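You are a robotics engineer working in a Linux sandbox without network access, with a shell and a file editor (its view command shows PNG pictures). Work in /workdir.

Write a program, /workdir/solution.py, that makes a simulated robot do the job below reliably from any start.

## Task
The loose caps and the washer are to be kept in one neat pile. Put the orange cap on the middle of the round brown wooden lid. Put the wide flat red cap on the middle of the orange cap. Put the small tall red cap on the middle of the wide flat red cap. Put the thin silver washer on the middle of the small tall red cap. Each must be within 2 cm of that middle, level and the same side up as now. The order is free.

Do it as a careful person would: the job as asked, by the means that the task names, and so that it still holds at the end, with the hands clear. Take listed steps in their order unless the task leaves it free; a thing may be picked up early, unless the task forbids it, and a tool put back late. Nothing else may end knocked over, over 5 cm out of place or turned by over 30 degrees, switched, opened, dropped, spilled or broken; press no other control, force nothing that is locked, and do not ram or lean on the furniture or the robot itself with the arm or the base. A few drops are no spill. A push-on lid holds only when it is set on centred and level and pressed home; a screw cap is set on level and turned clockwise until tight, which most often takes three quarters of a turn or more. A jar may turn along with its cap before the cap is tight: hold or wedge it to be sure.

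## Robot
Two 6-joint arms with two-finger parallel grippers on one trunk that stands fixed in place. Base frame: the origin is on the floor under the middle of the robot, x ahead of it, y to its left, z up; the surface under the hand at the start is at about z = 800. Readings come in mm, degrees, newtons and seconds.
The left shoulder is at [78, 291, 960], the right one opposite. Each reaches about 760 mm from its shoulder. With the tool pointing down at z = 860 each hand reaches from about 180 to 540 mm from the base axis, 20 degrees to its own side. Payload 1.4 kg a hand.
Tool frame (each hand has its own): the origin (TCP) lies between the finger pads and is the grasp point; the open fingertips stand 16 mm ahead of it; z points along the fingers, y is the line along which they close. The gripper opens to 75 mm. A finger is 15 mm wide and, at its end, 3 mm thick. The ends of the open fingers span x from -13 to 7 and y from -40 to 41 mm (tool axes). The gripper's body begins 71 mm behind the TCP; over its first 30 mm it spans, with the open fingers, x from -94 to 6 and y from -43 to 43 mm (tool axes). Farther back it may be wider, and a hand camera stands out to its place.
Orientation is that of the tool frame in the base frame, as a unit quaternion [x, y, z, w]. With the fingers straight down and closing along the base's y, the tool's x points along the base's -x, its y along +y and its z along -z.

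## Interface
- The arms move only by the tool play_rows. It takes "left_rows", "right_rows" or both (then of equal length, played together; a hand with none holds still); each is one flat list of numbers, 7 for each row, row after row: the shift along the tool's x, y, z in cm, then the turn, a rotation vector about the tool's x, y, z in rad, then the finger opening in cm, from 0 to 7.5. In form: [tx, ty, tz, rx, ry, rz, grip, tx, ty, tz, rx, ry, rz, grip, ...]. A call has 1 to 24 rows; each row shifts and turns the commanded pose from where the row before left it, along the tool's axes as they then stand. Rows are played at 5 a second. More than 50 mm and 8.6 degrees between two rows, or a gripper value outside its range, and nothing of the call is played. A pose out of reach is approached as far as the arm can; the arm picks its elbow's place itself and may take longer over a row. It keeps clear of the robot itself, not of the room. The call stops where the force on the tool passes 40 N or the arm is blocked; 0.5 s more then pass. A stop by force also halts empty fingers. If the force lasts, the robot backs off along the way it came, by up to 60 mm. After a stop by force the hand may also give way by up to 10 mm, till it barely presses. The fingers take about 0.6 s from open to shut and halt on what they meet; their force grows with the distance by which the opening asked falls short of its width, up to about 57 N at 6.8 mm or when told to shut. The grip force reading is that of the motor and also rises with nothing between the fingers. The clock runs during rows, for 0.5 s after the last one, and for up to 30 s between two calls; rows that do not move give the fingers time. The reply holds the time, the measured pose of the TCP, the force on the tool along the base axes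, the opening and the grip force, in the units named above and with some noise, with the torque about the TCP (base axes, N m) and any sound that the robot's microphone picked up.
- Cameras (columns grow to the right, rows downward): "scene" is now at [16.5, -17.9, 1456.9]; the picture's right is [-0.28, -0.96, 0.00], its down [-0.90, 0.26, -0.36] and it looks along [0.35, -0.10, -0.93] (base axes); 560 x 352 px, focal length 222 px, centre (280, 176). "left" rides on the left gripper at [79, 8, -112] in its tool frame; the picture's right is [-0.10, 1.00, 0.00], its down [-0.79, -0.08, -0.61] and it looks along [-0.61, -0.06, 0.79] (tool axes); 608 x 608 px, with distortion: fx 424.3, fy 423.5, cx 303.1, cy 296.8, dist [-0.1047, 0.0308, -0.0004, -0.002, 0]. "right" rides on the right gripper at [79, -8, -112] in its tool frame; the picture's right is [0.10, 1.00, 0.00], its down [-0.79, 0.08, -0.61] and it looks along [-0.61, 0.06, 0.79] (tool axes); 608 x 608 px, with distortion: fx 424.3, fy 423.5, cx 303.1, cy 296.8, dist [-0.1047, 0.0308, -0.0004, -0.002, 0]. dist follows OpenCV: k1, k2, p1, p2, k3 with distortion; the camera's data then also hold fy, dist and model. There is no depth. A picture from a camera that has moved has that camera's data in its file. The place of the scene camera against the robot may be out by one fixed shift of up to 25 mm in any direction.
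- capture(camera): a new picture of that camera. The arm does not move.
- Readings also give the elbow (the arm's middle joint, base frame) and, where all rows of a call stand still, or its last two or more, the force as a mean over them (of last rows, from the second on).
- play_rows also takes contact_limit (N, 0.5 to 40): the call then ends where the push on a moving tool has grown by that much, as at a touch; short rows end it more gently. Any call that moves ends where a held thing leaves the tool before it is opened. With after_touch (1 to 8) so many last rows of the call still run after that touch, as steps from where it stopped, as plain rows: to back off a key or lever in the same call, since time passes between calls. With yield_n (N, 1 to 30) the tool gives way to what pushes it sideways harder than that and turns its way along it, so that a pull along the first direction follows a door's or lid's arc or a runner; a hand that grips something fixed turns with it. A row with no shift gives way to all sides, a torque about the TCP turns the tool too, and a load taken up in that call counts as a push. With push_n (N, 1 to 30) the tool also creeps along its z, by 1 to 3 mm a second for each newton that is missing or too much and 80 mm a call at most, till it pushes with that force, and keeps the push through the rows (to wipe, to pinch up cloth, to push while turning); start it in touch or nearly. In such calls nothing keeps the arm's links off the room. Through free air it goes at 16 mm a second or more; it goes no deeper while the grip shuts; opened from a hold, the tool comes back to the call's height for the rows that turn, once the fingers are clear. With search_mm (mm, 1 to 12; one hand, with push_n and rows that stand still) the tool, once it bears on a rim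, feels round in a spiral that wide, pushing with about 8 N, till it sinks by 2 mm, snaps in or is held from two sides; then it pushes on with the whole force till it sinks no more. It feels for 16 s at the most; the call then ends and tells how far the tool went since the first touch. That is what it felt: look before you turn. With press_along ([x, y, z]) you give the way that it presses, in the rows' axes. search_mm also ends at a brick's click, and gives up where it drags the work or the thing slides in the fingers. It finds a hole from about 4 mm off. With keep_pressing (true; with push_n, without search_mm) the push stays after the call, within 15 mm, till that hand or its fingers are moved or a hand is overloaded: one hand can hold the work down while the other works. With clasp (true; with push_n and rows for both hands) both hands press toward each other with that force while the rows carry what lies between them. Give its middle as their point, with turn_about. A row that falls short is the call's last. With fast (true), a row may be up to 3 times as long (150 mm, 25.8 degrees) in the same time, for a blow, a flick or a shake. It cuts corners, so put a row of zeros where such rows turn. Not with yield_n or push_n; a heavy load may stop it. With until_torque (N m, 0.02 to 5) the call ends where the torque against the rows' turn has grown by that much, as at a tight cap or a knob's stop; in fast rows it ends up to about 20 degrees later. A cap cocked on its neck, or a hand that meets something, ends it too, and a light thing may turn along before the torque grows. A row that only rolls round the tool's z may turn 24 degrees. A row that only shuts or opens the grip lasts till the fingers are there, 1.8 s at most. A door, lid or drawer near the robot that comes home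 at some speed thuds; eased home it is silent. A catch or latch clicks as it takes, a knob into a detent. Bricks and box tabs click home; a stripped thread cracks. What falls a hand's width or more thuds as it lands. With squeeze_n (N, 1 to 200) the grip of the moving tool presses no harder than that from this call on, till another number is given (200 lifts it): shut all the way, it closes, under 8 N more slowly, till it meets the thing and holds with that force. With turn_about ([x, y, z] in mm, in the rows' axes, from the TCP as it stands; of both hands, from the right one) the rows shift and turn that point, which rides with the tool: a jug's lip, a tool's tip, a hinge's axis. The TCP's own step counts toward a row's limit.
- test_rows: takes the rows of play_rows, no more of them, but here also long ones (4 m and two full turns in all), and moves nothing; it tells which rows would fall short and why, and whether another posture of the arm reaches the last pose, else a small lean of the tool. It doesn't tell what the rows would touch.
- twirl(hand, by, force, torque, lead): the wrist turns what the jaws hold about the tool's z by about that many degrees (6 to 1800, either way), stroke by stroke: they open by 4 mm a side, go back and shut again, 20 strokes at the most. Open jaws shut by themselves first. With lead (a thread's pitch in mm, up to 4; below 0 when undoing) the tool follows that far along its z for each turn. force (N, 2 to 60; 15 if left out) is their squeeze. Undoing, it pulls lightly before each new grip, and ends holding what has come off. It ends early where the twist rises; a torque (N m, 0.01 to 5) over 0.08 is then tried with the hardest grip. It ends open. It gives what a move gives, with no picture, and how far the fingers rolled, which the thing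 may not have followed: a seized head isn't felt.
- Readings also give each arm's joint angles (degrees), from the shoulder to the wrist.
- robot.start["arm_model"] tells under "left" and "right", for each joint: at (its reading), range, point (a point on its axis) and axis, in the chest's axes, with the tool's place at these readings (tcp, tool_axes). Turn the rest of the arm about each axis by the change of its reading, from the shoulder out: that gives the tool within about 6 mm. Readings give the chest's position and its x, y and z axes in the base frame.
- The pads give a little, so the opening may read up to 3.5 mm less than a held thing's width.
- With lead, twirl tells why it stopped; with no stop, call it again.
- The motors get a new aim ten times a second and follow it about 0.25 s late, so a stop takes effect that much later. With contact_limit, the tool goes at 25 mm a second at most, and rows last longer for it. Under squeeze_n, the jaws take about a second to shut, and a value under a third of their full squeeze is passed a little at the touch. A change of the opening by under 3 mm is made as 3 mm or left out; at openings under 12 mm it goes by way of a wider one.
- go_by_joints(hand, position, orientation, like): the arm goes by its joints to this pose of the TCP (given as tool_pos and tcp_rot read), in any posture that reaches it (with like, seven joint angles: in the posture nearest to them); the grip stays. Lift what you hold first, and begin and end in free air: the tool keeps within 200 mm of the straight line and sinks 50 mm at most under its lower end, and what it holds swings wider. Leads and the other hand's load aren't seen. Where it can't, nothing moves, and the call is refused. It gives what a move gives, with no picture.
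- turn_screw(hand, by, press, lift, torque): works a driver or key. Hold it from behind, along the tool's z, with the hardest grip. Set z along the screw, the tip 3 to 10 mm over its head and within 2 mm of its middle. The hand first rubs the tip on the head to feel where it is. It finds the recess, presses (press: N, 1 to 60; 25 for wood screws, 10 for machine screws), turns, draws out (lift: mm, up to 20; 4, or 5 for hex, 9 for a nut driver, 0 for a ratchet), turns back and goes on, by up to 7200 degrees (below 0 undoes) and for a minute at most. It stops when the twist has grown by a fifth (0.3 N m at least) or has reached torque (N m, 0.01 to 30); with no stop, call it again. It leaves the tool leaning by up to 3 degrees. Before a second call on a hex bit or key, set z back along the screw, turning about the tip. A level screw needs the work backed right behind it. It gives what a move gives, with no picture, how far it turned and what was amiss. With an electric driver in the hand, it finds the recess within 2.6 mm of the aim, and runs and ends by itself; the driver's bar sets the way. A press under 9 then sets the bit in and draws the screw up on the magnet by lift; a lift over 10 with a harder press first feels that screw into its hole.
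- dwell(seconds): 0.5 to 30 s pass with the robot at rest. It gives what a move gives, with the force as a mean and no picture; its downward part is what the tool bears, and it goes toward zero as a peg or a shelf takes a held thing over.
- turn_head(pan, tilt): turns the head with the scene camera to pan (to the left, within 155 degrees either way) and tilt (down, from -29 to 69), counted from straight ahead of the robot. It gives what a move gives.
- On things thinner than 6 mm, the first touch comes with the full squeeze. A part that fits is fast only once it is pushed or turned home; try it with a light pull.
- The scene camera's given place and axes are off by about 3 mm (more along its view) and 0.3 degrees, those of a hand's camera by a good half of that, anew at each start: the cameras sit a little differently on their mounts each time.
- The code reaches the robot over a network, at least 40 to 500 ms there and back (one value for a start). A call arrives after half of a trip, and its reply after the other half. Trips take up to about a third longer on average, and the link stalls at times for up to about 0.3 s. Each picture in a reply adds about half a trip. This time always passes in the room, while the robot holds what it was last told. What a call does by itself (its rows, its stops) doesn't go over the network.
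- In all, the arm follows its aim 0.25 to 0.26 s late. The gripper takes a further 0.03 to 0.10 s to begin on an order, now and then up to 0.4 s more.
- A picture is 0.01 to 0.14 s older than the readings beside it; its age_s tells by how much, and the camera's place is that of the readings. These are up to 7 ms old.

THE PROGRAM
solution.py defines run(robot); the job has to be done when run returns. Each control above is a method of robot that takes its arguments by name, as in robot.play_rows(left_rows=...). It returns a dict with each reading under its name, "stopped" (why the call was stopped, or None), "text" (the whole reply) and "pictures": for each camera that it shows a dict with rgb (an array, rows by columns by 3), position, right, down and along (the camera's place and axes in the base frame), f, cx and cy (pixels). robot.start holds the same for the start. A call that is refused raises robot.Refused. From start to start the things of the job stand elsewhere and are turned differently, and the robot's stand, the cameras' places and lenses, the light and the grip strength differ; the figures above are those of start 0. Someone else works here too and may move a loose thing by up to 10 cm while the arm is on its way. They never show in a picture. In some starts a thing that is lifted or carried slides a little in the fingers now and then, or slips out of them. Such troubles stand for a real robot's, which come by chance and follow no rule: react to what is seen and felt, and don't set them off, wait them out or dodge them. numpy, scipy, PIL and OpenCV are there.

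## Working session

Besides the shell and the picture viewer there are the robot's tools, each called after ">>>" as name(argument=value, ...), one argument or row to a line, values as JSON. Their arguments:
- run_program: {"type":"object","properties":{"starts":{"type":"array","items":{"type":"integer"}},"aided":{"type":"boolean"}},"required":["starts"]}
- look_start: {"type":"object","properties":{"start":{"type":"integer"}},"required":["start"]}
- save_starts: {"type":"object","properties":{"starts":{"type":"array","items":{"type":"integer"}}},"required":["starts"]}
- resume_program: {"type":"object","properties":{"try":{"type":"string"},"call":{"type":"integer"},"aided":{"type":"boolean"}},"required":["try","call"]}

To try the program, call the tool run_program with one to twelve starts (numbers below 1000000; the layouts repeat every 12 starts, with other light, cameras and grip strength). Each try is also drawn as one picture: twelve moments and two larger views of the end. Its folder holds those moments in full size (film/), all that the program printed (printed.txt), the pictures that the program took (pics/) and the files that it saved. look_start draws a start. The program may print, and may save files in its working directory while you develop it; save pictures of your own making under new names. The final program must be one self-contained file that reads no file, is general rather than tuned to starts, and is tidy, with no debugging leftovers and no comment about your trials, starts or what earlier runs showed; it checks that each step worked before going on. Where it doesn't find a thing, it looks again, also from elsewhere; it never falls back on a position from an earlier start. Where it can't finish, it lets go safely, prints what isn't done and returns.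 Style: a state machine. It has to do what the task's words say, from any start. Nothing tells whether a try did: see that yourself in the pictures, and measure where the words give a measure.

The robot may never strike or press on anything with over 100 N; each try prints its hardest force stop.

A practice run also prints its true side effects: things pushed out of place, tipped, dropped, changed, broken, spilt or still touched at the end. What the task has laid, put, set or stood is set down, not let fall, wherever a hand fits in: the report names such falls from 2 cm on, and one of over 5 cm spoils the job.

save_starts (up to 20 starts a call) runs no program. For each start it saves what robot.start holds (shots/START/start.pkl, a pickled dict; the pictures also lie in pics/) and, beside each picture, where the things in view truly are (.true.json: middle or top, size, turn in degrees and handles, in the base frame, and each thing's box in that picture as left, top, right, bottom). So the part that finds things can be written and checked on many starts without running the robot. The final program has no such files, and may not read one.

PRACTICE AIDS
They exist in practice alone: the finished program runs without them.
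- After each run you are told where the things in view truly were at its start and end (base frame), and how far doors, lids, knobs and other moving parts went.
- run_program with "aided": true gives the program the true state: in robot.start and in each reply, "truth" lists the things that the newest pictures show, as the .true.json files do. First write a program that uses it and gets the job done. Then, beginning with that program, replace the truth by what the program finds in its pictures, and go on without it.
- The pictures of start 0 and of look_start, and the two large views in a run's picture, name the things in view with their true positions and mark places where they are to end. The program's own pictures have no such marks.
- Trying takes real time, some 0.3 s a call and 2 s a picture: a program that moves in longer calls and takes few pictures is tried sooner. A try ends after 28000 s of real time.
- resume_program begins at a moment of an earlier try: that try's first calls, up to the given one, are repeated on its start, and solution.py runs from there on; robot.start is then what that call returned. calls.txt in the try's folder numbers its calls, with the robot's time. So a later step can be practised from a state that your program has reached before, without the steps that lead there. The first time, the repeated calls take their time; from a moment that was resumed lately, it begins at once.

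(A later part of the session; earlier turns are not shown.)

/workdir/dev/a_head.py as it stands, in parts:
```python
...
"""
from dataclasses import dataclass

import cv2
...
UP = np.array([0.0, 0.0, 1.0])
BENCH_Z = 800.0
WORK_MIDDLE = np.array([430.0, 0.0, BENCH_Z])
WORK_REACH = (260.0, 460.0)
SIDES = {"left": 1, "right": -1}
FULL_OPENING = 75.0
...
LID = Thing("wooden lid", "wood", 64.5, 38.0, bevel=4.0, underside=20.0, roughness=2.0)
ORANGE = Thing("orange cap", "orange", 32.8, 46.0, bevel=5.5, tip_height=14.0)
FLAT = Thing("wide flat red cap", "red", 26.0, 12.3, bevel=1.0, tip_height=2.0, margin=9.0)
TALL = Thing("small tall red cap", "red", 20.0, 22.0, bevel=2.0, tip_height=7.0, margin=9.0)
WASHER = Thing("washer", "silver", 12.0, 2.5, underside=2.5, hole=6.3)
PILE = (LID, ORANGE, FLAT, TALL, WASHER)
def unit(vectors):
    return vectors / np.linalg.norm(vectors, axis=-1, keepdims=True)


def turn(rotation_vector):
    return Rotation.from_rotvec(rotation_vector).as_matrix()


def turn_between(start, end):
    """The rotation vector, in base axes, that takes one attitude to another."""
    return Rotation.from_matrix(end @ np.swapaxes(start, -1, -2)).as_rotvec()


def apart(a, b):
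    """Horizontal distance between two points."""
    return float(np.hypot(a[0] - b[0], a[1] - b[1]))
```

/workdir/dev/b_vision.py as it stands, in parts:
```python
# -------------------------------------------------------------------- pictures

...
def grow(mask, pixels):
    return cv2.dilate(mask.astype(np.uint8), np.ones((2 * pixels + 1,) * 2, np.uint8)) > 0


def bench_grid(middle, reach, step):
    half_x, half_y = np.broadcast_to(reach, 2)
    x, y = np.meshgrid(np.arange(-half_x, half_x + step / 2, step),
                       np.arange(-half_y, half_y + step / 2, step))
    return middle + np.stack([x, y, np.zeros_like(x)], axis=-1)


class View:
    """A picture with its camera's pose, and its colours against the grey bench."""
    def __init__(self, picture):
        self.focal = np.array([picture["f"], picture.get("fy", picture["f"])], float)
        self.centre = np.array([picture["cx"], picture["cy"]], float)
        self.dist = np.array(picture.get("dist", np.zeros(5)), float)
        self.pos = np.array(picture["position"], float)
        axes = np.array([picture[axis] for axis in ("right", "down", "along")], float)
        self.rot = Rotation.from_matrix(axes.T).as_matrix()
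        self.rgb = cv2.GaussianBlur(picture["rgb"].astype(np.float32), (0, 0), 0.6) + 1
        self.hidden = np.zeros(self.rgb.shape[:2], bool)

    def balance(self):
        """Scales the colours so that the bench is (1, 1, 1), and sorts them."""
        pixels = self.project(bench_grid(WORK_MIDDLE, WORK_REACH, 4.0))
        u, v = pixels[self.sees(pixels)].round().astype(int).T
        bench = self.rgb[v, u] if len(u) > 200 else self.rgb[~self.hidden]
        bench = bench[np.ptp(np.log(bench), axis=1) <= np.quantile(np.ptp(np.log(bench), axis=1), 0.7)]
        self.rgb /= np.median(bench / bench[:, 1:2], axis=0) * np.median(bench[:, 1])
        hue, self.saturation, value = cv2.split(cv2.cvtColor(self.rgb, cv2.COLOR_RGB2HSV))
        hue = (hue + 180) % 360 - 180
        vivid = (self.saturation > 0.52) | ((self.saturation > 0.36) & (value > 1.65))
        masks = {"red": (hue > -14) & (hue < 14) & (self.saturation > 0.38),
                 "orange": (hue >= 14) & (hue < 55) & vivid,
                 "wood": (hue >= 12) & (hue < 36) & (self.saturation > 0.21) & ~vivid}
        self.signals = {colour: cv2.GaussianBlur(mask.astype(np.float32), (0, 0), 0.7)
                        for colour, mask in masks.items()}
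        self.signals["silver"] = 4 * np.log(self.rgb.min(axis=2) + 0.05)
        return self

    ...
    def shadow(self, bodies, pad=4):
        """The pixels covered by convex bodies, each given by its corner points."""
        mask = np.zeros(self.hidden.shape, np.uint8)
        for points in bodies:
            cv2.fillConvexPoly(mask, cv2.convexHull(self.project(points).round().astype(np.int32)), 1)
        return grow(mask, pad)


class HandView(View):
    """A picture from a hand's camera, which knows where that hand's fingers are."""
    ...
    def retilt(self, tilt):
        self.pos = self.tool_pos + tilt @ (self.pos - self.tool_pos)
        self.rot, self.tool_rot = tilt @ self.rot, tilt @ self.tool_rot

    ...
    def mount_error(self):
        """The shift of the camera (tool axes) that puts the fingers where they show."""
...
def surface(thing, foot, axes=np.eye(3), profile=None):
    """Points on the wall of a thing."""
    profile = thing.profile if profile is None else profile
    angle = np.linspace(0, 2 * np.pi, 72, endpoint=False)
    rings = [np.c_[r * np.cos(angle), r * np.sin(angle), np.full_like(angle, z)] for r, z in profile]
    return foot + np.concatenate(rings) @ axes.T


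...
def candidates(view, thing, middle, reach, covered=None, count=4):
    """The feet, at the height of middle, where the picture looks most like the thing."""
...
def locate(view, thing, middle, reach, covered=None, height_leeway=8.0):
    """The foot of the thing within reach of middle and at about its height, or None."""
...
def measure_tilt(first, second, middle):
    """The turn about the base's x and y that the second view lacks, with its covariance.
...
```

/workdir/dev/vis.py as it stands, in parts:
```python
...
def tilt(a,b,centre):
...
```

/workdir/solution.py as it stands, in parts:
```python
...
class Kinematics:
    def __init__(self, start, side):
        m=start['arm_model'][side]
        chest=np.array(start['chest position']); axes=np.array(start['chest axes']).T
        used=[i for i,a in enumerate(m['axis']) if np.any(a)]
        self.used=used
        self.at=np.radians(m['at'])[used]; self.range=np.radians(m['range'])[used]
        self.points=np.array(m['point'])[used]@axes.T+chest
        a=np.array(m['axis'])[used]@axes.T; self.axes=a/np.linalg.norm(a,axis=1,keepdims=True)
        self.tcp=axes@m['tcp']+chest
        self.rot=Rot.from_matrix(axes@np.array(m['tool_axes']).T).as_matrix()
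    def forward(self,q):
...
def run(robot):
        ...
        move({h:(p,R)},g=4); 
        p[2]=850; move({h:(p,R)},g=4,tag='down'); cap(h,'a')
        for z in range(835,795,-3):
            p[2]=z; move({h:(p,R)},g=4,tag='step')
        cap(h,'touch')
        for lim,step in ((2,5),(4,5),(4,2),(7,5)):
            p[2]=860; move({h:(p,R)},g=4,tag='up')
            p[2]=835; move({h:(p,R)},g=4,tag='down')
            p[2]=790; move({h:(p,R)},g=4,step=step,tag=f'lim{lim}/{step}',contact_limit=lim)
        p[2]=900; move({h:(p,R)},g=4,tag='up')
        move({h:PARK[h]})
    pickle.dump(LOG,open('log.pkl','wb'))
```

View /workdir/dev/m1.png

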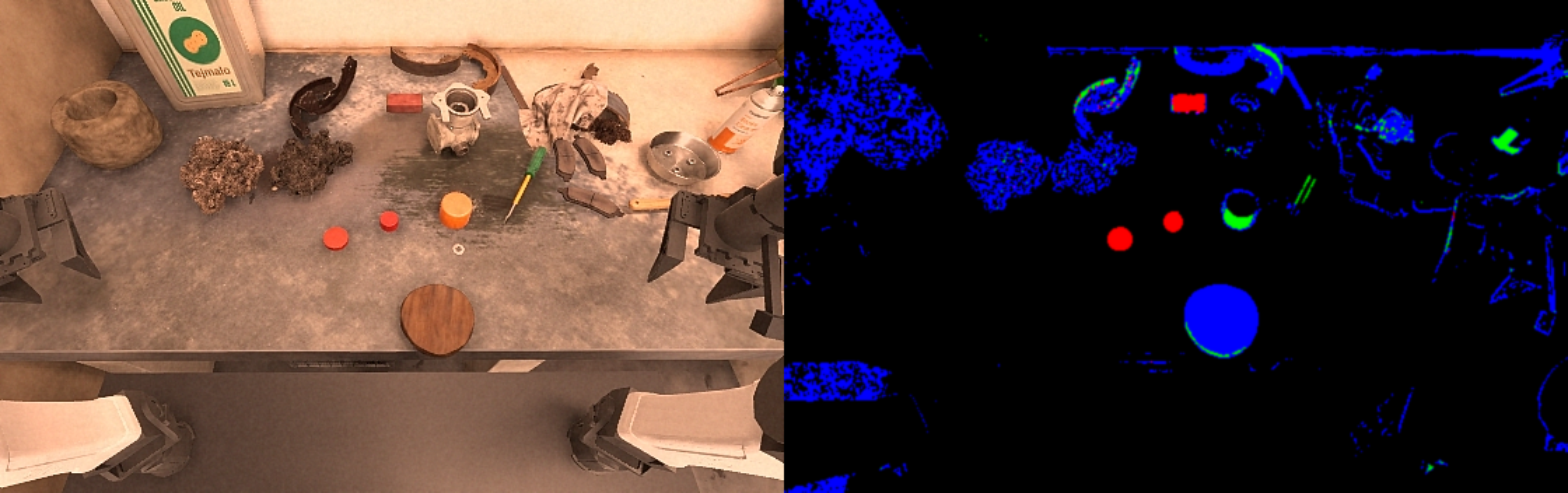

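```bash
cd /workdir; python3 - <<'E'
s=open('dev/b_vision.py').read()
s=s.replace('''        self.rgb /= np.median(bench / bench[:, 1:2], axis=0) * np.median(bench[:, 1])
        hue, self.saturation, value = cv2.split(cv2.cvtColor(self.rgb, cv2.COLOR_RGB2HSV))
''','''        overexposed = np.clip((self.rgb[..., 0] - 235) / 20, 0, 1)
        self.rgb /= np.median(bench / bench[:, 1:2], axis=0) * np.median(bench[:, 1])
        restored = self.rgb.copy()
        restored[..., 0] *= 1 + 0.22 * overexposed
        hue, self.saturation, value = cv2.split(cv2.cvtColor(restored, cv2.COLOR_RGB2HSV))
''')
open('dev/b_vision.py','w').write(s)
s=open('dev/a_head.py').read()
s=s.replace("from dataclasses import dataclass\n","from collections import Counter, defaultdict\nfrom dataclasses import dataclass\nfrom enum import Enum, auto\n")
s=s.replace("WORK_MIDDLE = np.array([430.0, 0.0, BENCH_Z])\nWORK_REACH = (260.0, 460.0)","WORK_MIDDLE = np.array([425.0, 0.0, BENCH_Z])\nWORK_REACH = (245.0, 450.0)")
open('dev/a_head.py','w').write(s)
E
cat > dev/c_arm.py <<'E'
# -------------------------------------------------------------------- the arms

class Mishap(Exception):
    """A step went otherwise than planned."""


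def attitude(yaw, lean):
    """Fingers down, facing yaw and leaning that way by lean (degrees)."""
    return Rotation.from_euler("ZY", [yaw, 180 - lean], degrees=True).as_matrix()


def heading(rot):
    """The horizontal direction in which the hand and its camera face."""
    return unit(np.cross(rot[:, 1], UP))


class Chain:
    """An arm's kinematics, for many poses at once."""

    SEED = np.radians([0, 35, 105, 45, 90, 0])

    def __init__(self, start, side):
        model = start["arm_model"][side]
        chest, axes = np.array(start["chest position"]), np.array(start["chest axes"])
        self.used = np.any(model["axis"], axis=1)
        self.rest = np.radians(model["at"])[self.used]
        self.low, self.high = np.radians(model["range"])[self.used].T
        self.points = chest + np.array(model["point"])[self.used] @ axes
        self.axes = unit(np.array(model["axis"])[self.used] @ axes)
        self.tcp = chest + np.array(model["tcp"]) @ axes
        self.rot = Rotation.from_matrix((np.array(model["tool_axes"]) @ axes).T).as_matrix()

    def forward(self, angles):
        """Tool positions and attitudes, and each joint's shift and turn of the tool."""
        rot, shift = np.tile(np.eye(3), (len(angles), 1, 1)), np.zeros((len(angles), 3))
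        axes, points = [], []
        for axis, point, angle in zip(self.axes, self.points, (angles - self.rest).T):
            axes.append(rot @ axis)
            points.append(rot @ point + shift)
            rot = rot @ turn(np.outer(angle, axis))
            shift = points[-1] - rot @ point
        pos, axes = rot @ self.tcp + shift, np.stack(axes, axis=1)
        return pos, rot @ self.rot, np.cross(axes, pos[:, None] - np.stack(points, axis=1)), axes

    def solve(self, positions, rots):
        """Joint angles for the poses, and by how much each falls short."""
        angles = np.tile(self.SEED, (len(positions), 1))
        for _ in range(25):
            pos, rot, shifts, turns = self.forward(angles)
            error = np.c_[positions - pos, 200 * turn_between(rot, rots)]
            jacobian = np.concatenate([shifts, 200 * turns], axis=2)
            step = np.linalg.solve(jacobian @ jacobian.transpose(0, 2, 1) + 100 * np.eye(6),
                                   jacobian @ error[..., None])[..., 0]
            step /= np.maximum(1, np.abs(step).max(axis=1, keepdims=True) / 0.4)
            angles = np.clip(angles + step, self.low, self.high)
        return angles, np.linalg.norm(error, axis=1)


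class Arm:
    """One arm with its gripper and camera. Its poses are corrected for the true tilt."""

    CAMERA = np.array([79.0, 8.0, -112.0])
    FRICTION_LAG = np.radians([0.22, 0.5, 0.42, 0.3, 0.22, 0.25])
    SQUEEZE = 18.0
    TOUCH = 3.5

    def __init__(self, robot, side):
        self.robot, self.side, self.sign = robot, side, SIDES[side]
        self.chain = Chain(robot.start, side)
        self.offsets = np.zeros(6)                        # what each joint's reading lacks
        self.offset_spread = np.eye(6) * np.radians(2) ** 2
        self.drag = np.zeros(6)                           # -1 to 1: the way each joint was last driven
        self.grip = FULL_OPENING
        self.read(robot.start)
        given = self.read_rot.T @ (robot.start["pictures"][side]["position"] - self.pos)
        self.mount_shift = self.CAMERA * (1, self.sign, 1) - given
        self.mount_estimates = []

    def read(self, reply):
        self.pos = np.array(reply[f"{self.side}_tool_pos"], float)
        self.read_rot = Rotation.from_quat(reply[f"{self.side}_tcp_rot"]).as_matrix()
        self.width = reply[f"{self.side}_grip_width"]
        angles = np.radians(reply[f"{self.side}_joint angles"])[self.chain.used]
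        self.joint_axes = self.chain.forward(angles[None])[3][0]

    def tilt_at(self, joint_axes):
        return turn(self.offsets @ joint_axes * (1, 1, 0))

    @property
    def rot(self):
        return self.tilt_at(self.joint_axes) @ self.read_rot

    def solve(self, positions, rots):
        """Joint angles, shortfalls and attitudes to command for true attitudes."""
        angles, _ = self.chain.solve(positions, rots)
        rots = self.tilt_at(self.chain.forward(angles)[3]).transpose(0, 2, 1) @ rots
        return *self.chain.solve(positions, rots), rots

    def look(self):
        picture = self.robot.capture(camera=self.side)["pictures"][self.side]
        view = HandView(picture, self.pos, self.read_rot, self.tilt_at(self.joint_axes),
                        self.mount_shift, self.width).balance()
        if self.grip > 0 and len(self.mount_estimates) < 7:
            self.mount_estimates.append(self.mount_shift + view.mount_error())
            self.mount_shift = np.median(self.mount_estimates, axis=0)
        return view

    def learn_tilt(self, earlier, view, middle):
        """Updates the joint offsets from the present view and an earlier one."""
        measured = measure_tilt(earlier, view, middle)
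        if measured is None:
            return False
        error, spread = measured
        effect = self.joint_axes[:, :2].T
        prior = self.offset_spread + np.eye(6) * np.radians(0.5) ** 2
        gain = prior @ effect.T @ np.linalg.inv(effect @ prior @ effect.T + spread)
        before = self.rot
        self.offsets = self.offsets + gain @ error
        self.offset_spread = prior - gain @ effect @ prior
        for each in (earlier, view):
            each.retilt(self.rot @ before.T)
        return True

    def play(self, steps, **options):
        """Plays rows of (shift, turn); returns why it stopped early, or None."""
        for first in range(0, len(steps), 24):
            rows = [float(value) for step in steps[first:first + 24] for value in (*step, self.grip / 10)]
            reply = self.robot.play_rows(**{f"{self.side}_rows": rows}, **options)
            self.read(reply)
            if reply["stopped"]:
                self.drag = np.zeros(6)
                return reply["stopped"]
        return None

    def follow(self, path, speed=170.0, feel=False):
        """Moves through (position, attitude) poses, leading each joint by its friction lag.

        With feel it goes slowly and tells whether it stopped at a touch.
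        """
        positions = np.array([self.pos] + [pos for pos, _ in path])
        rots = np.array([self.rot] + [rot for _, rot in path])
        turns = turn_between(rots[:-1], rots[1:])
        rows = np.maximum(np.linalg.norm(np.diff(positions, axis=0), axis=1) / (5 if feel else speed / 5),
                          np.degrees(np.linalg.norm(turns, axis=1)) / 5.5) + 1e-6
        marks = np.r_[0, np.cumsum(rows)]
        share = np.linspace(0, 1, int(marks[-1] * (1 if feel else 1.6)) + 2)
        if not feel:
            share = (1 - np.cos(np.pi * share)) / 2
        index = np.interp(share * marks[-1], marks, np.arange(len(marks)))
        leg = np.minimum(index.astype(int), len(path) - 1)
        part = (index - leg)[:, None]
        positions = positions[leg] + part * (positions[leg + 1] - positions[leg])
        angles, _, rots = self.solve(positions, turn(part * turns[leg]) @ rots[leg])

        drags = [self.drag]
        for change in np.diff(angles, axis=0):
            drags.append(np.clip(drags[-1] + change / np.radians(0.12), -1, 1))
        self.drag = drags[-1]
        lead = (np.array(drags) * self.FRICTION_LAG)[:, None]
        _, _, joint_shifts, joint_turns = self.chain.forward(angles)
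        positions = positions + (lead @ joint_shifts)[:, 0]
        rots = turn((lead @ joint_turns)[:, 0]) @ rots
        steps = [np.r_[(positions[i + 1] - positions[i]) @ rots[i] / 10,
                       turn_between(rots[i], rots[i + 1]) @ rots[i]] for i in range(len(rots) - 1)]
        stopped = self.play(steps, **({"contact_limit": self.TOUCH} if feel else {}))
        if stopped and not feel:
            raise Mishap(f"the {self.side} arm was stopped")
        return bool(stopped)

    def settle(self, pos, rot, tolerance=1.0):
        """Goes to a near pose and corrects until the readings agree with it."""
        for _ in range(4):
            if (np.linalg.norm(self.pos - pos) < tolerance
                    and np.linalg.norm(turn_between(self.rot, rot)) < np.radians(1)):
                return
            self.follow([(pos, rot)], speed=100)

    def rise(self, by, speed=80.0):
        self.follow([(self.pos + by * UP, self.rot)], speed)

    def set_grip(self, opening):
        """Opens the fingers to a width, or with 0 shuts them on a thing."""
        self.grip = min(opening, FULL_OPENING)
        self.play([np.zeros(6)] * 4, squeeze_n=self.SQUEEZE)

    def holds(self, thing):
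        return self.grip == 0 and -6 < self.width - 2 * thing.radius < 4


# -------------------------------------------------------------------- planning

LEANS = np.arange(0, 41, 5)
YAW_OFFSETS = np.arange(-90, 91, 15)


def hand_balls(opening):
    """Balls (x, y, z, radius) in the tool frame that enclose hand and camera."""
    half = opening / 2
    balls = [(86, 8, -121, 34), (40, 8, -120, 22), (-44, 25, -105, 50), (-8, half + 14, -55, 22),
             (-42, half + 12, -58, 20), (-12, half + 5, -24, 18), (-2, half + 2, 6, 10)]
    return np.array([(x, side * y, z, r) for x, y, z, r in balls for side in (-1, 1)], float)


def hand_gaps(positions, rots, opening, thing, foot):
    """Per pose and ball: how far the hand is beside and above a thing."""
    balls = hand_balls(opening)
    centres = positions[:, None] + balls[:, :3] @ rots.transpose(0, 2, 1) - foot
    return (np.linalg.norm(centres[..., :2], axis=2) - thing.radius,
            centres[..., 2] - thing.height, balls[:, 3])


def grip_point(thing, foot, rot):
    """Where the TCP is when the fingers hold a thing that stands at foot."""
    lean = np.degrees(np.arccos(-rot[2, 2]))
    return foot + thing.tip_height * UP - rot @ (min(0.2 * lean, 5), 0, 16)


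def pick_points(thing, foot, rot, sign):
    """The TCP for the far look, the near look, just over the thing, and around it."""
    around = grip_point(thing, foot, rot)
    over = around + (thing.height - thing.tip_height + 10) * UP
    ahead = heading(rot)
    return [over + 85 * UP - 55 * ahead + 35 * sign * rot[:, 1], over + 35 * UP - 15 * ahead, over, around]


def place_points(thing, foot, rot, _sign=None):
    """The TCP for looking at the place, for setting down, and for looking back."""
    down = grip_point(thing, foot, rot)
    ahead = heading(rot)
    return [down + 45 * UP - 35 * ahead, down + 10 * UP, down,
            down + (thing.height - thing.tip_height + 45) * UP - 45 * ahead]


def rate_attitudes(arm, points, thing, foot, obstacles, leans=LEANS):
    """For each lean the best attitude for working at foot, with its cost (inf if none)."""
    outward = foot - arm.chain.points[0]
    yaws = np.degrees(np.arctan2(outward[1], outward[0])) + YAW_OFFSETS
    rots = np.array([[attitude(yaw, lean) for yaw in yaws] for lean in leans])
    stations = np.array([points(thing, foot, rot, arm.sign) for rot in rots.reshape(-1, 3, 3)])
    positions = stations.reshape(-1, 3)
    each_rot = np.repeat(rots.reshape(-1, 3, 3), stations.shape[1], axis=0)
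    angles, shortfall, _ = arm.solve(positions, each_rot)

    spare = np.degrees(np.minimum(angles - arm.chain.low, arm.chain.high - angles))
    spare[:, 2] = spare[:, 2] / 3 - 4      # a nearly straight elbow has little reach left
    spare = spare.min(axis=1)
    room = np.full(len(positions), 40.0)
    for other, other_foot in obstacles:
        beside, above, radii = hand_gaps(positions, each_rot, thing.opening, other, other_foot)
        room = np.minimum(room, (np.hypot(beside.clip(0), above.clip(0)) - radii).min(axis=1))
    cost = 2.5 * np.maximum(0, 14 - spare) + 0.02 * (40 - room) ** 2
    cost[(shortfall > 2) | (spare < 2) | (room < 2)] = np.inf
    cost = cost.reshape(len(leans), len(yaws), -1).max(axis=2) + 0.1 * np.abs(YAW_OFFSETS)
    best = (np.arange(len(leans)), cost.argmin(axis=1))
    return cost[best], rots[best]


E
cat > dev/d_job.py <<'E'
# ----------------------------------------------------------- the state machine

class State(Enum):
    SURVEY = auto()     # find the things with the head camera
    SEARCH = auto()     # look for a missing thing with the hand cameras
    APPROACH = auto()   # bring a hand near the thing and measure its tilt
    GRASP = auto()      # line the fingers up, grip and lift
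    CARRY = auto()      # take the thing to where it belongs
    SET_DOWN = auto()   # line it up, lower it till it touches, let go
    INSPECT = auto()    # measure the pile as it now stands
    RECOVER = auto()    # get clear after a mishap
    FINISH = auto()     # let go safely, clear the hands, report
    DONE = auto()


class Job:
    MAX_STATES = 120
    MAX_GRASPS = 8
    CENTRED = 8.0       # a thing just set down is moved again if it is farther off
    ACCEPTED = 15.0     # the same for a thing that already bears others

    def __init__(self, robot):
        self.robot = robot
        self.arms = [Arm(robot, side) for side in SIDES]
        self.arm = self.arms[0]
        self.places = {}                       # thing -> foot, as last seen
        self.false_leads = defaultdict(list)   # thing -> places where a hand camera found none
        self.built = 1                         # so many things of PILE stand as they should
        self.thing = ORANGE                    # the thing being worked on
        self.spot = None                       # its place on the bench, if it is not for the pile
        self.origin = None                     # where it was picked up
        self.load = None                       # its foot in the tool frame while it is held
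        self.lean, self.rot = None, None
        self.grasps, self.searches = Counter(), Counter()

    def run(self):
        handlers = {state: getattr(self, state.name.lower()) for state in State if state is not State.DONE}
        state, count = State.SURVEY, 0
        while state is not State.DONE:
            count += 1
            if count > self.MAX_STATES:
                state = State.FINISH
            try:
                state = handlers[state]()
            except (Mishap, self.robot.Refused) as trouble:
                print(f"{self.thing.name}: {trouble}")
                state = State.FINISH if state is State.RECOVER else State.RECOVER

    # ---- knowledge

    def goal(self):
        """Where the foot of the thing being worked on is to go."""
        if self.spot is not None:
            return self.spot
        base = PILE[self.built - 1]
        return self.places[base] + base.height * UP

    def obstacles(self, level=-np.inf):
        """The other things that reach above a height."""
        return [(thing, foot) for thing, foot in self.places.items()
                if thing is not self.thing and foot[2] + thing.height > level + 4]

    def find(self, view, thing, near, reach):
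        """Looks for a loose thing on the bench, then on each part of the pile."""
        foot = locate(view, thing, np.r_[near[:2], BENCH_Z], reach)
        for part in PILE[:self.built][::-1]:
            if foot is None and part is not thing and apart(self.places[part], near) < reach + part.radius:
                top = self.places[part] + part.height * UP
                foot = locate(view, thing, top, part.radius + 15, self.cover(view, thing), 3.0)
        return foot

    def cover(self, view, thing):
        """The pixels in which other things may hide a thing's outline or blend with it."""
        colours = {LID: ("orange", "red"), ORANGE: ("red",)}.get(thing, ())
        covered = np.zeros(view.hidden.shape, bool)
        for colour in colours:
            covered |= grow(view.signals[colour] > 0.5, 3)
        bodies = [surface(other, foot) for other, foot in self.places.items()
                  if other is not thing and other.colour == thing.colour]
        if self.load is not None and thing is not self.thing:
            bodies.append(surface(self.thing, view.tool_pos + view.tool_rot @ self.load))
        return covered | view.shadow(bodies)

    def sight_pile(self, view, count, reach):
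        """Measures the lowest parts of the pile; returns those that were seen."""
        parts = PILE[:count]
        anchor = parts[min(count, 2) - 1]
        foot = locate(view, anchor, self.places[anchor], reach, self.cover(view, anchor))
        if foot is None:
            return set()
        shift = foot - self.places[anchor]
        for part in parts:
            self.places[part] = self.places[part] + shift
        seen = {anchor}
        for part in parts:
            if part is not anchor:
                guess = self.places[part]
                foot = locate(view, part, guess, 16, self.cover(view, part), 1.5)
                if foot is not None:
                    self.places[part] = foot
                    seen.add(part)
        return seen

    def sight_load(self, view):
        """Measures where the held thing sits in the fingers; tells whether it was seen."""
        ahead = heading(view.tool_rot)
        axes = np.array([ahead, np.cross(UP, ahead), UP]).T
        sighting = fit(view, self.thing, view.tool_pos + view.tool_rot @ self.load, (4, 1.5, 4),
                       self.cover(view, self.thing), axes, span=8)
        if sighting.good:
            self.load = (sighting.foot - view.tool_pos) @ view.tool_rot
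        return sighting.good

    # ---- moving about

    def travel(self, pos, rot):
        """Moves the working arm in a straight line, lifted over whatever stands in the way."""
        arm = self.arm
        share = np.linspace(0, 1, 25)[:, None]
        positions = arm.pos + share * (pos - arm.pos)
        rots = turn(share * turn_between(arm.rot, rot)) @ arm.rot
        holding = self.load is not None
        hanging = -(arm.rot @ self.load)[2] if holding else 18
        spread = max(self.thing.radius if holding else 0, 10)
        lift = BENCH_Z + (48 if holding else 70) + hanging - positions[:, 2]
        for other, foot in self.places.items():
            beside, above, radii = hand_gaps(positions, rots, arm.width, other, foot)
            lift = np.maximum(lift, (22 + radii - above - (beside - radii - 35).clip(0)).max(axis=1))
            beside = np.linalg.norm((positions - foot)[:, :2], axis=1) - other.radius - spread
            above = positions[:, 2] - hanging - foot[2] - other.height
            lift = np.maximum(lift, 22 - above - (beside - 35).clip(0))
        positions[:, 2] += lift.clip(0)
        arm.follow([*zip(positions, rots), (pos, rot)], speed=120 if holding else 170)

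    def park(self, arm):
        """Takes an empty hand out of the head camera's sight and the other hand's way."""
        pos = np.array([250, 430 * arm.sign, BENCH_Z + 200])
        if np.linalg.norm(arm.pos - pos) > 30:
            working, self.arm = self.arm, arm
            arm.grip = FULL_OPENING
            self.travel(pos, attitude(25 * arm.sign, 15))
            self.arm = working

    def use(self, arm):
        for other in self.arms:
            if other is not arm:
                self.park(other)
        self.arm = arm

    def plan(self, arms):
        """The arm, lean and attitude that serve best to pick the thing up and to set it down."""
        foot, goal, options = self.places[self.thing], self.goal(), []
        for arm in arms:
            pick, rots = rate_attitudes(arm, pick_points, self.thing, foot, self.obstacles(foot[2]))
            place, _ = rate_attitudes(arm, place_points, self.thing, goal, self.obstacles(goal[2]))
            cost = pick + place + LEANS * (2.0 if self.thing is WASHER else 1.0)
            best = cost.argmin()
            if np.isfinite(cost[best]):
                options.append((cost[best], arm, LEANS[best], rots[best]))
        return min(options, key=lambda option: option[0])[1:] if options else None

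    def lose_track(self):
        """Notes that the thing is not where it was thought to be."""
        print(f"{self.thing.name}: not where it was expected")
        self.false_leads[self.thing].append(self.places.pop(self.thing))
        return State.SURVEY

    # ---- states

    def survey(self):
        for arm in self.arms:
            self.park(arm)
        self.robot.turn_head(pan=0, tilt=60)
        view = View(self.robot.capture(camera="scene")["pictures"]["scene"]).balance()
        for thing in PILE[self.built if self.built > 1 else 0:]:
            feet = [foot for foot, score in candidates(view, thing, WORK_MIDDLE, WORK_REACH)
                    if score > 0.6 and all(apart(foot, lead) > 30 for lead in self.false_leads[thing])]
            if feet:
                self.places[thing] = feet[0]
        known = LID in self.places and self.thing in self.places
        return State.APPROACH if known else State.SEARCH

    def search(self):
        thing = self.thing if LID in self.places else LID
        self.searches[thing] += 1
        if self.searches[thing] > 3:
            return State.FINISH
        last_seen = (self.false_leads[thing] or [WORK_MIDDLE])[-1]
        spots = sorted(bench_grid(WORK_MIDDLE, (140, 350), 140).reshape(-1, 3),
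                       key=lambda spot: apart(spot, last_seen))
        for spot in spots:
            self.use(self.arms[0] if spot[1] > 0 else self.arms[1])
            outward = spot - self.arm.chain.points[0]
            rot = attitude(np.degrees(np.arctan2(outward[1], outward[0])), 20)
            self.travel(spot + 180 * UP - 110 * heading(rot), rot)
            foot = self.find(self.arm.look(), thing, spot, 130)
            if foot is not None:
                self.places[thing] = foot
                return State.APPROACH if self.thing in self.places else State.SEARCH
        self.false_leads[thing].clear()
        return State.SURVEY

    def approach(self):
        thing, plan = self.thing, self.plan(self.arms)
        if plan is None:
            return self.lose_track()
        arm, self.lean, self.rot = plan
        self.use(arm)
        arm.grip = thing.opening
        expected = self.places[thing]
        self.travel(pick_points(thing, expected, self.rot, arm.sign)[0], self.rot)
        far_view = arm.look()
        foot = self.find(far_view, thing, expected, 130)
        if foot is None:
            return self.lose_track()
        self.places[thing] = foot
        if apart(foot, expected) > 45:
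            return State.APPROACH

        arm.follow([(pick_points(thing, foot, self.rot, arm.sign)[1], self.rot)])
        view = arm.look()
        arm.learn_tilt(far_view, view, np.r_[foot[:2], min(foot[2], BENCH_Z + 8)])
        self.places[thing] = locate(view, thing, foot, 20, self.cover(view, thing))
        if self.places[thing] is None:
            self.places[thing] = foot
            return State.APPROACH
        plan = self.plan([arm])
        if plan is not None:
            _, self.lean, self.rot = plan
        return State.GRASP

    def grasp(self):
        thing, arm, rot = self.thing, self.arm, self.rot
        self.grasps[thing] += 1
        if self.grasps[thing] > self.MAX_GRASPS:
            return State.FINISH
        foot = self.places[thing]
        for _ in range(5):
            arm.settle(pick_points(thing, foot, rot, arm.sign)[2], rot)
            view = arm.look()
            foot = locate(view, thing, foot, 15, self.cover(view, thing))
            if foot is None:
                arm.rise(30)
                return State.APPROACH
            self.places[thing] = foot
            around = grip_point(thing, foot, rot)
            if apart(arm.pos, around) < 1.5:
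                break

        if thing.tip_height < 4:
            touched = arm.follow([(around - (thing.tip_height + 10) * UP, rot)], feel=True)
            error = arm.pos[2] - (around[2] - thing.tip_height)
            if not touched or error > 8:
                raise Mishap("the fingers did not meet the bench where it should be")
            foot = foot + error * UP
            if thing.tip_height:
                arm.follow([(around + error * UP, rot)])
        elif arm.follow([(around, rot)], feel=True):
            raise Mishap("the fingers met something on the way down")
        if apart(arm.pos, around) > 4:
            raise Mishap("the fingers did not get around it")

        self.origin = self.places.pop(thing)
        self.load = (foot - arm.pos) @ arm.rot * (1, 0, 1)
        arm.set_grip(0)
        if not arm.holds(thing):
            raise Mishap(f"the fingers shut to {arm.width:.0f} mm")
        arm.rise(25)
        self.sight_load(arm.look())
        return State.CARRY

    def carry(self):
        thing, arm, goal = self.thing, self.arm, self.goal()
        cost, rots = rate_attitudes(arm, place_points, thing, goal, self.obstacles(goal[2]), [self.lean])
        self.rot = rots[0]
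        if not arm.holds(thing):
            raise Mishap("it slipped out of the fingers")
        self.travel(place_points(thing, goal, self.rot)[0], self.rot)
        view = arm.look()
        self.sight_load(view)
        if not self.sight_pile(view, self.built, 130):
            raise Mishap("the pile is not in sight")
        return State.CARRY if apart(self.goal(), goal) > 45 else State.SET_DOWN

    def set_down(self):
        thing, arm, rot = self.thing, self.arm, self.rot
        for _ in range(5):
            arm.settle(self.goal() + 10 * UP - rot @ self.load, rot)
            if not arm.holds(thing):
                raise Mishap("it slipped out of the fingers")
            view = arm.look()
            self.sight_load(view)
            if not self.sight_pile(view, self.built, 20):
                arm.rise(30)
                return State.CARRY
            down = self.goal() - arm.rot @ self.load
            if apart(arm.pos, down) < 1.5:
                break
        touched = arm.follow([(down - 12 * UP, rot)], feel=True)
        if not touched or abs(arm.pos[2] - down[2]) > 9 or apart(arm.pos, down) > 5:
            arm.rise(15)
            return State.CARRY
        self.places[thing] = np.r_[(arm.pos + arm.rot @ self.load)[:2], self.goal()[2]]
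        self.load = None
        arm.set_grip(2 * thing.radius + 12)
        arm.rise(thing.height - thing.tip_height + 20)
        return State.INSPECT

    def inspect(self):
        thing, arm = self.thing, self.arm
        arm.grip = FULL_OPENING
        self.travel(place_points(thing, self.places[thing], self.rot)[3], self.rot)
        seen = self.sight_pile(arm.look(), self.built + 1, 60)
        base = PILE[self.built - 1]
        if thing not in seen:
            return self.lose_track()
        off = apart(self.places[thing], self.places[base])
        print(f"{thing.name}: set down {off:.1f} mm from the middle of the {base.name}")
        if off > self.CENTRED:
            return State.APPROACH
        self.built += 1
        if self.built == len(PILE):
            return State.FINISH
        self.thing = PILE[self.built]
        return State.APPROACH if self.thing in self.places else State.SURVEY

    def recover(self):
        thing, arm = self.thing, self.arm
        if self.load is not None:
            if arm.holds(thing):
                return State.FINISH
            self.places[thing] = np.r_[(arm.pos + arm.rot @ self.load)[:2], BENCH_Z]
            self.load = None
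            arm.set_grip(thing.opening)
        arm.rise(40)
        return State.APPROACH

    def finish(self):
        for arm in self.arms:
            self.park(arm)
        for thing, base in zip(PILE[self.built:], PILE[self.built - 1:]):
            print(f"Not done: the {thing.name} is not on the {base.name}.")
        if self.built == len(PILE):
            print("The pile is complete.")
        return State.DONE


def run(robot):
    Job(robot).run()
E
cat > dev/z_rec.py <<'E'


# ======== development recorder ========
import pickle as _pk, traceback as _tb, builtins as _bi
_LOG=[]; _TXT=[]
_print=_bi.print
def print(*a):
    _TXT.append('>> '+' '.join(map(str,a))); _print(*a)
def _note(*a): _TXT.append(' '.join(str(np.round(x,1)) if isinstance(x,(np.ndarray,float)) else str(x) for x in a))
class _Proxy:
    def __init__(s,r): s._r=r; s.start=r.start; s.Refused=r.Refused; _LOG.append(('start',{},dict(r.start)))
    def __getattr__(s,n):
        f=getattr(s._r,n)
        def g(**k):
            o=f(**k); d=dict(o)
            if 'pictures' in d: d['pictures']={c:dict(p) for c,p in d['pictures'].items()}
            _LOG.append((n,k,d))
            if n=='play_rows':
                h='left' if 'left_rows' in k else 'right'
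                _note(f"  #{len(_LOG)-1} t{o['t']} {h[0]} n{len(k[h+'_rows'])//7}",o[h+'_tool_pos'],'w',o[h+'_grip_width'],'gf',o[h+'_grip_force'],'Fz',o[h+'_contact_force'][2],[l[:110] for l in o['text'].split('\n') if not l.startswith(('left_','right_','chest','head','t:','left joints','right joints'))] or '')
            else: _note(f"  #{len(_LOG)-1} {n}",k)
            return o
        return g
def _trace(cls,name,fmt):
    f=getattr(cls,name)
    def g(self,*a,**k):
        o=f(self,*a,**k); _note(*fmt(self,a,k,o)); return o
    setattr(cls,name,g)
_trace(Arm,'follow',lambda s,a,k,o:('      err',s.pos-a[0][-1][0],np.degrees(turn_between(a[0][-1][1],s.rot)),'TOUCH' if o else ''))
_trace(Arm,'learn_tilt',lambda s,a,k,o:('    tilt',o,np.degrees(s.offsets@s.joint_axes),'mount',s.mount_shift))
_trace(Job,'plan',lambda s,a,k,o:('    plan',None) if o is None else ('    plan',o[0].side,'lean',o[1],'yaw',float(np.degrees(np.arctan2(*heading(o[2])[1::-1])))))
_trace(Job,'sight_load',lambda s,a,k,o:('    load',o,s.load))
for _s in State:
    if _s is not State.DONE: _trace(Job,_s.name.lower(),lambda s,a,k,o,_s=_s:(f'== {_s.name} -> {o.name} [{s.thing.name}]',))
_fit=fit
def fit(view,thing,guess,*a,**k):
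    o=_fit(view,thing,guess,*a,**k); _note('    fit',thing.name.split()[-3 if 'red' in thing.name else 0],o.foot,'d',o.foot-guess,f'{o.seen:.2f} {o.agreed:.2f}'); return o
_run=run
def run(robot):
    try: _run(_Proxy(robot))
    except Exception: _TXT.append(_tb.format_exc()); raise
    finally:
        open('trace.txt','w').write('\n'.join(_TXT)+'\n'); _pk.dump(_LOG,open('log.pkl','wb'))
E
cat > dev/build.sh <<'E'
cd /workdir
cat dev/a_head.py dev/b_vision.py dev/c_arm.py dev/d_job.py > dev/clean.py
cp dev/clean.py dev/per.py
if [ "$1" = clean ]; then cp dev/clean.py solution.py; else cat dev/clean.py dev/z_rec.py > solution.py; fi
python3 -c "import ast;ast.parse(open('solution.py').read())"
E
sh dev/build.sh; python3 - <<'E'
import sys,time,pickle,json; sys.path.insert(0,'dev')
from per import *
class R: pass
for st in range(12):
    r=R(); r.start=pickle.load(open(f'shots/{st}/start.pkl','rb')); j=Job(r)
    for c in ['scene','left','right']:
        for o in json.load(open(f'shots/{st}/pics/000_{c}.true.json'))['things']:
            if o['name'] in('lid','wooden lid','tin cap','washer'): j.places[{130:LID,66:ORANGE,53:FLAT,40:TALL,24:WASHER}[int(o['size'][0])]]=np.r_[o['centre'][:2],800.]
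    s=f'{st}:'; t=time.time()
    for k in range(1,5):
        j.built=k; j.thing=PILE[k]; p=j.plan(j.arms)
        if p is None: s+=' NONE'
        else:
            o=j.places[j.thing]-p[0].chain.points[0]
            s+=f' | {p[0].side} lean {p[1]} yawoff {np.degrees(np.arctan2(*heading(p[2])[1::-1])-np.arctan2(o[1],o[0])):.0f}'
        j.places[j.thing]=j.goal()
    print(s,round(time.time()-t,1))
E
```

```text
/workdir/dev/per.py:641: RuntimeWarning: invalid value encountered in arccos
  lean = np.degrees(np.arccos(-rot[2, 2]))
numpy/linalg/_linalg.py:2431: RuntimeWarning: invalid value encountered in det
  r = _umath_linalg.det(a, signature=signature)
Traceback (most recent call last):
  File "<stdin>", line 11, in <module>
  File "/workdir/dev/per.py", line 838, in plan
    pick, rots = rate_attitudes(arm, pick_points, self.thing, foot, self.obstacles(foot[2]))
                 ~~~~~~~~~~~~~~^^^^^^^^^^^^^^^^^^^^^^^^^^^^^^^^^^^^^^^^^^^^^^^^^^^^^^^^^^^^^
  File "/workdir/dev/per.py", line 669, in rate_attitudes
    angles, shortfall, _ = arm.solve(positions, each_rot)
                           ~~~~~~~~~^^^^^^^^^^^^^^^^^^^^^
  File "/workdir/dev/per.py", line 522, in solve
    angles, _ = self.chain.solve(positions, rots)
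                ~~~~~~~~~~~~~~~~^^^^^^^^^^^^^^^^^
  File "/workdir/dev/per.py", line 477, in solve
    error = np.c_[positions - pos, 200 * turn_between(rot, rots)]
                                         ~~~~~~~~~~~~^^^^^^^^^^^
  File "/workdir/dev/per.py", line 77, in turn_between
    return Rotation.from_matrix(end @ np.swapaxes(start, -1, -2)).as_rotvec()
           ~~~~~~~~~~~~~~~~~~~~^^^^^^^^^^^^^^^^^^^^^^^^^^^^^^^^^^
  File "scipy/spatial/transform/_rotation.pyx", line 1159, in scipy.spatial.transform._rotation.Rotation.from_matrix
numpy.linalg.LinAlgError: SVD did not converge
```

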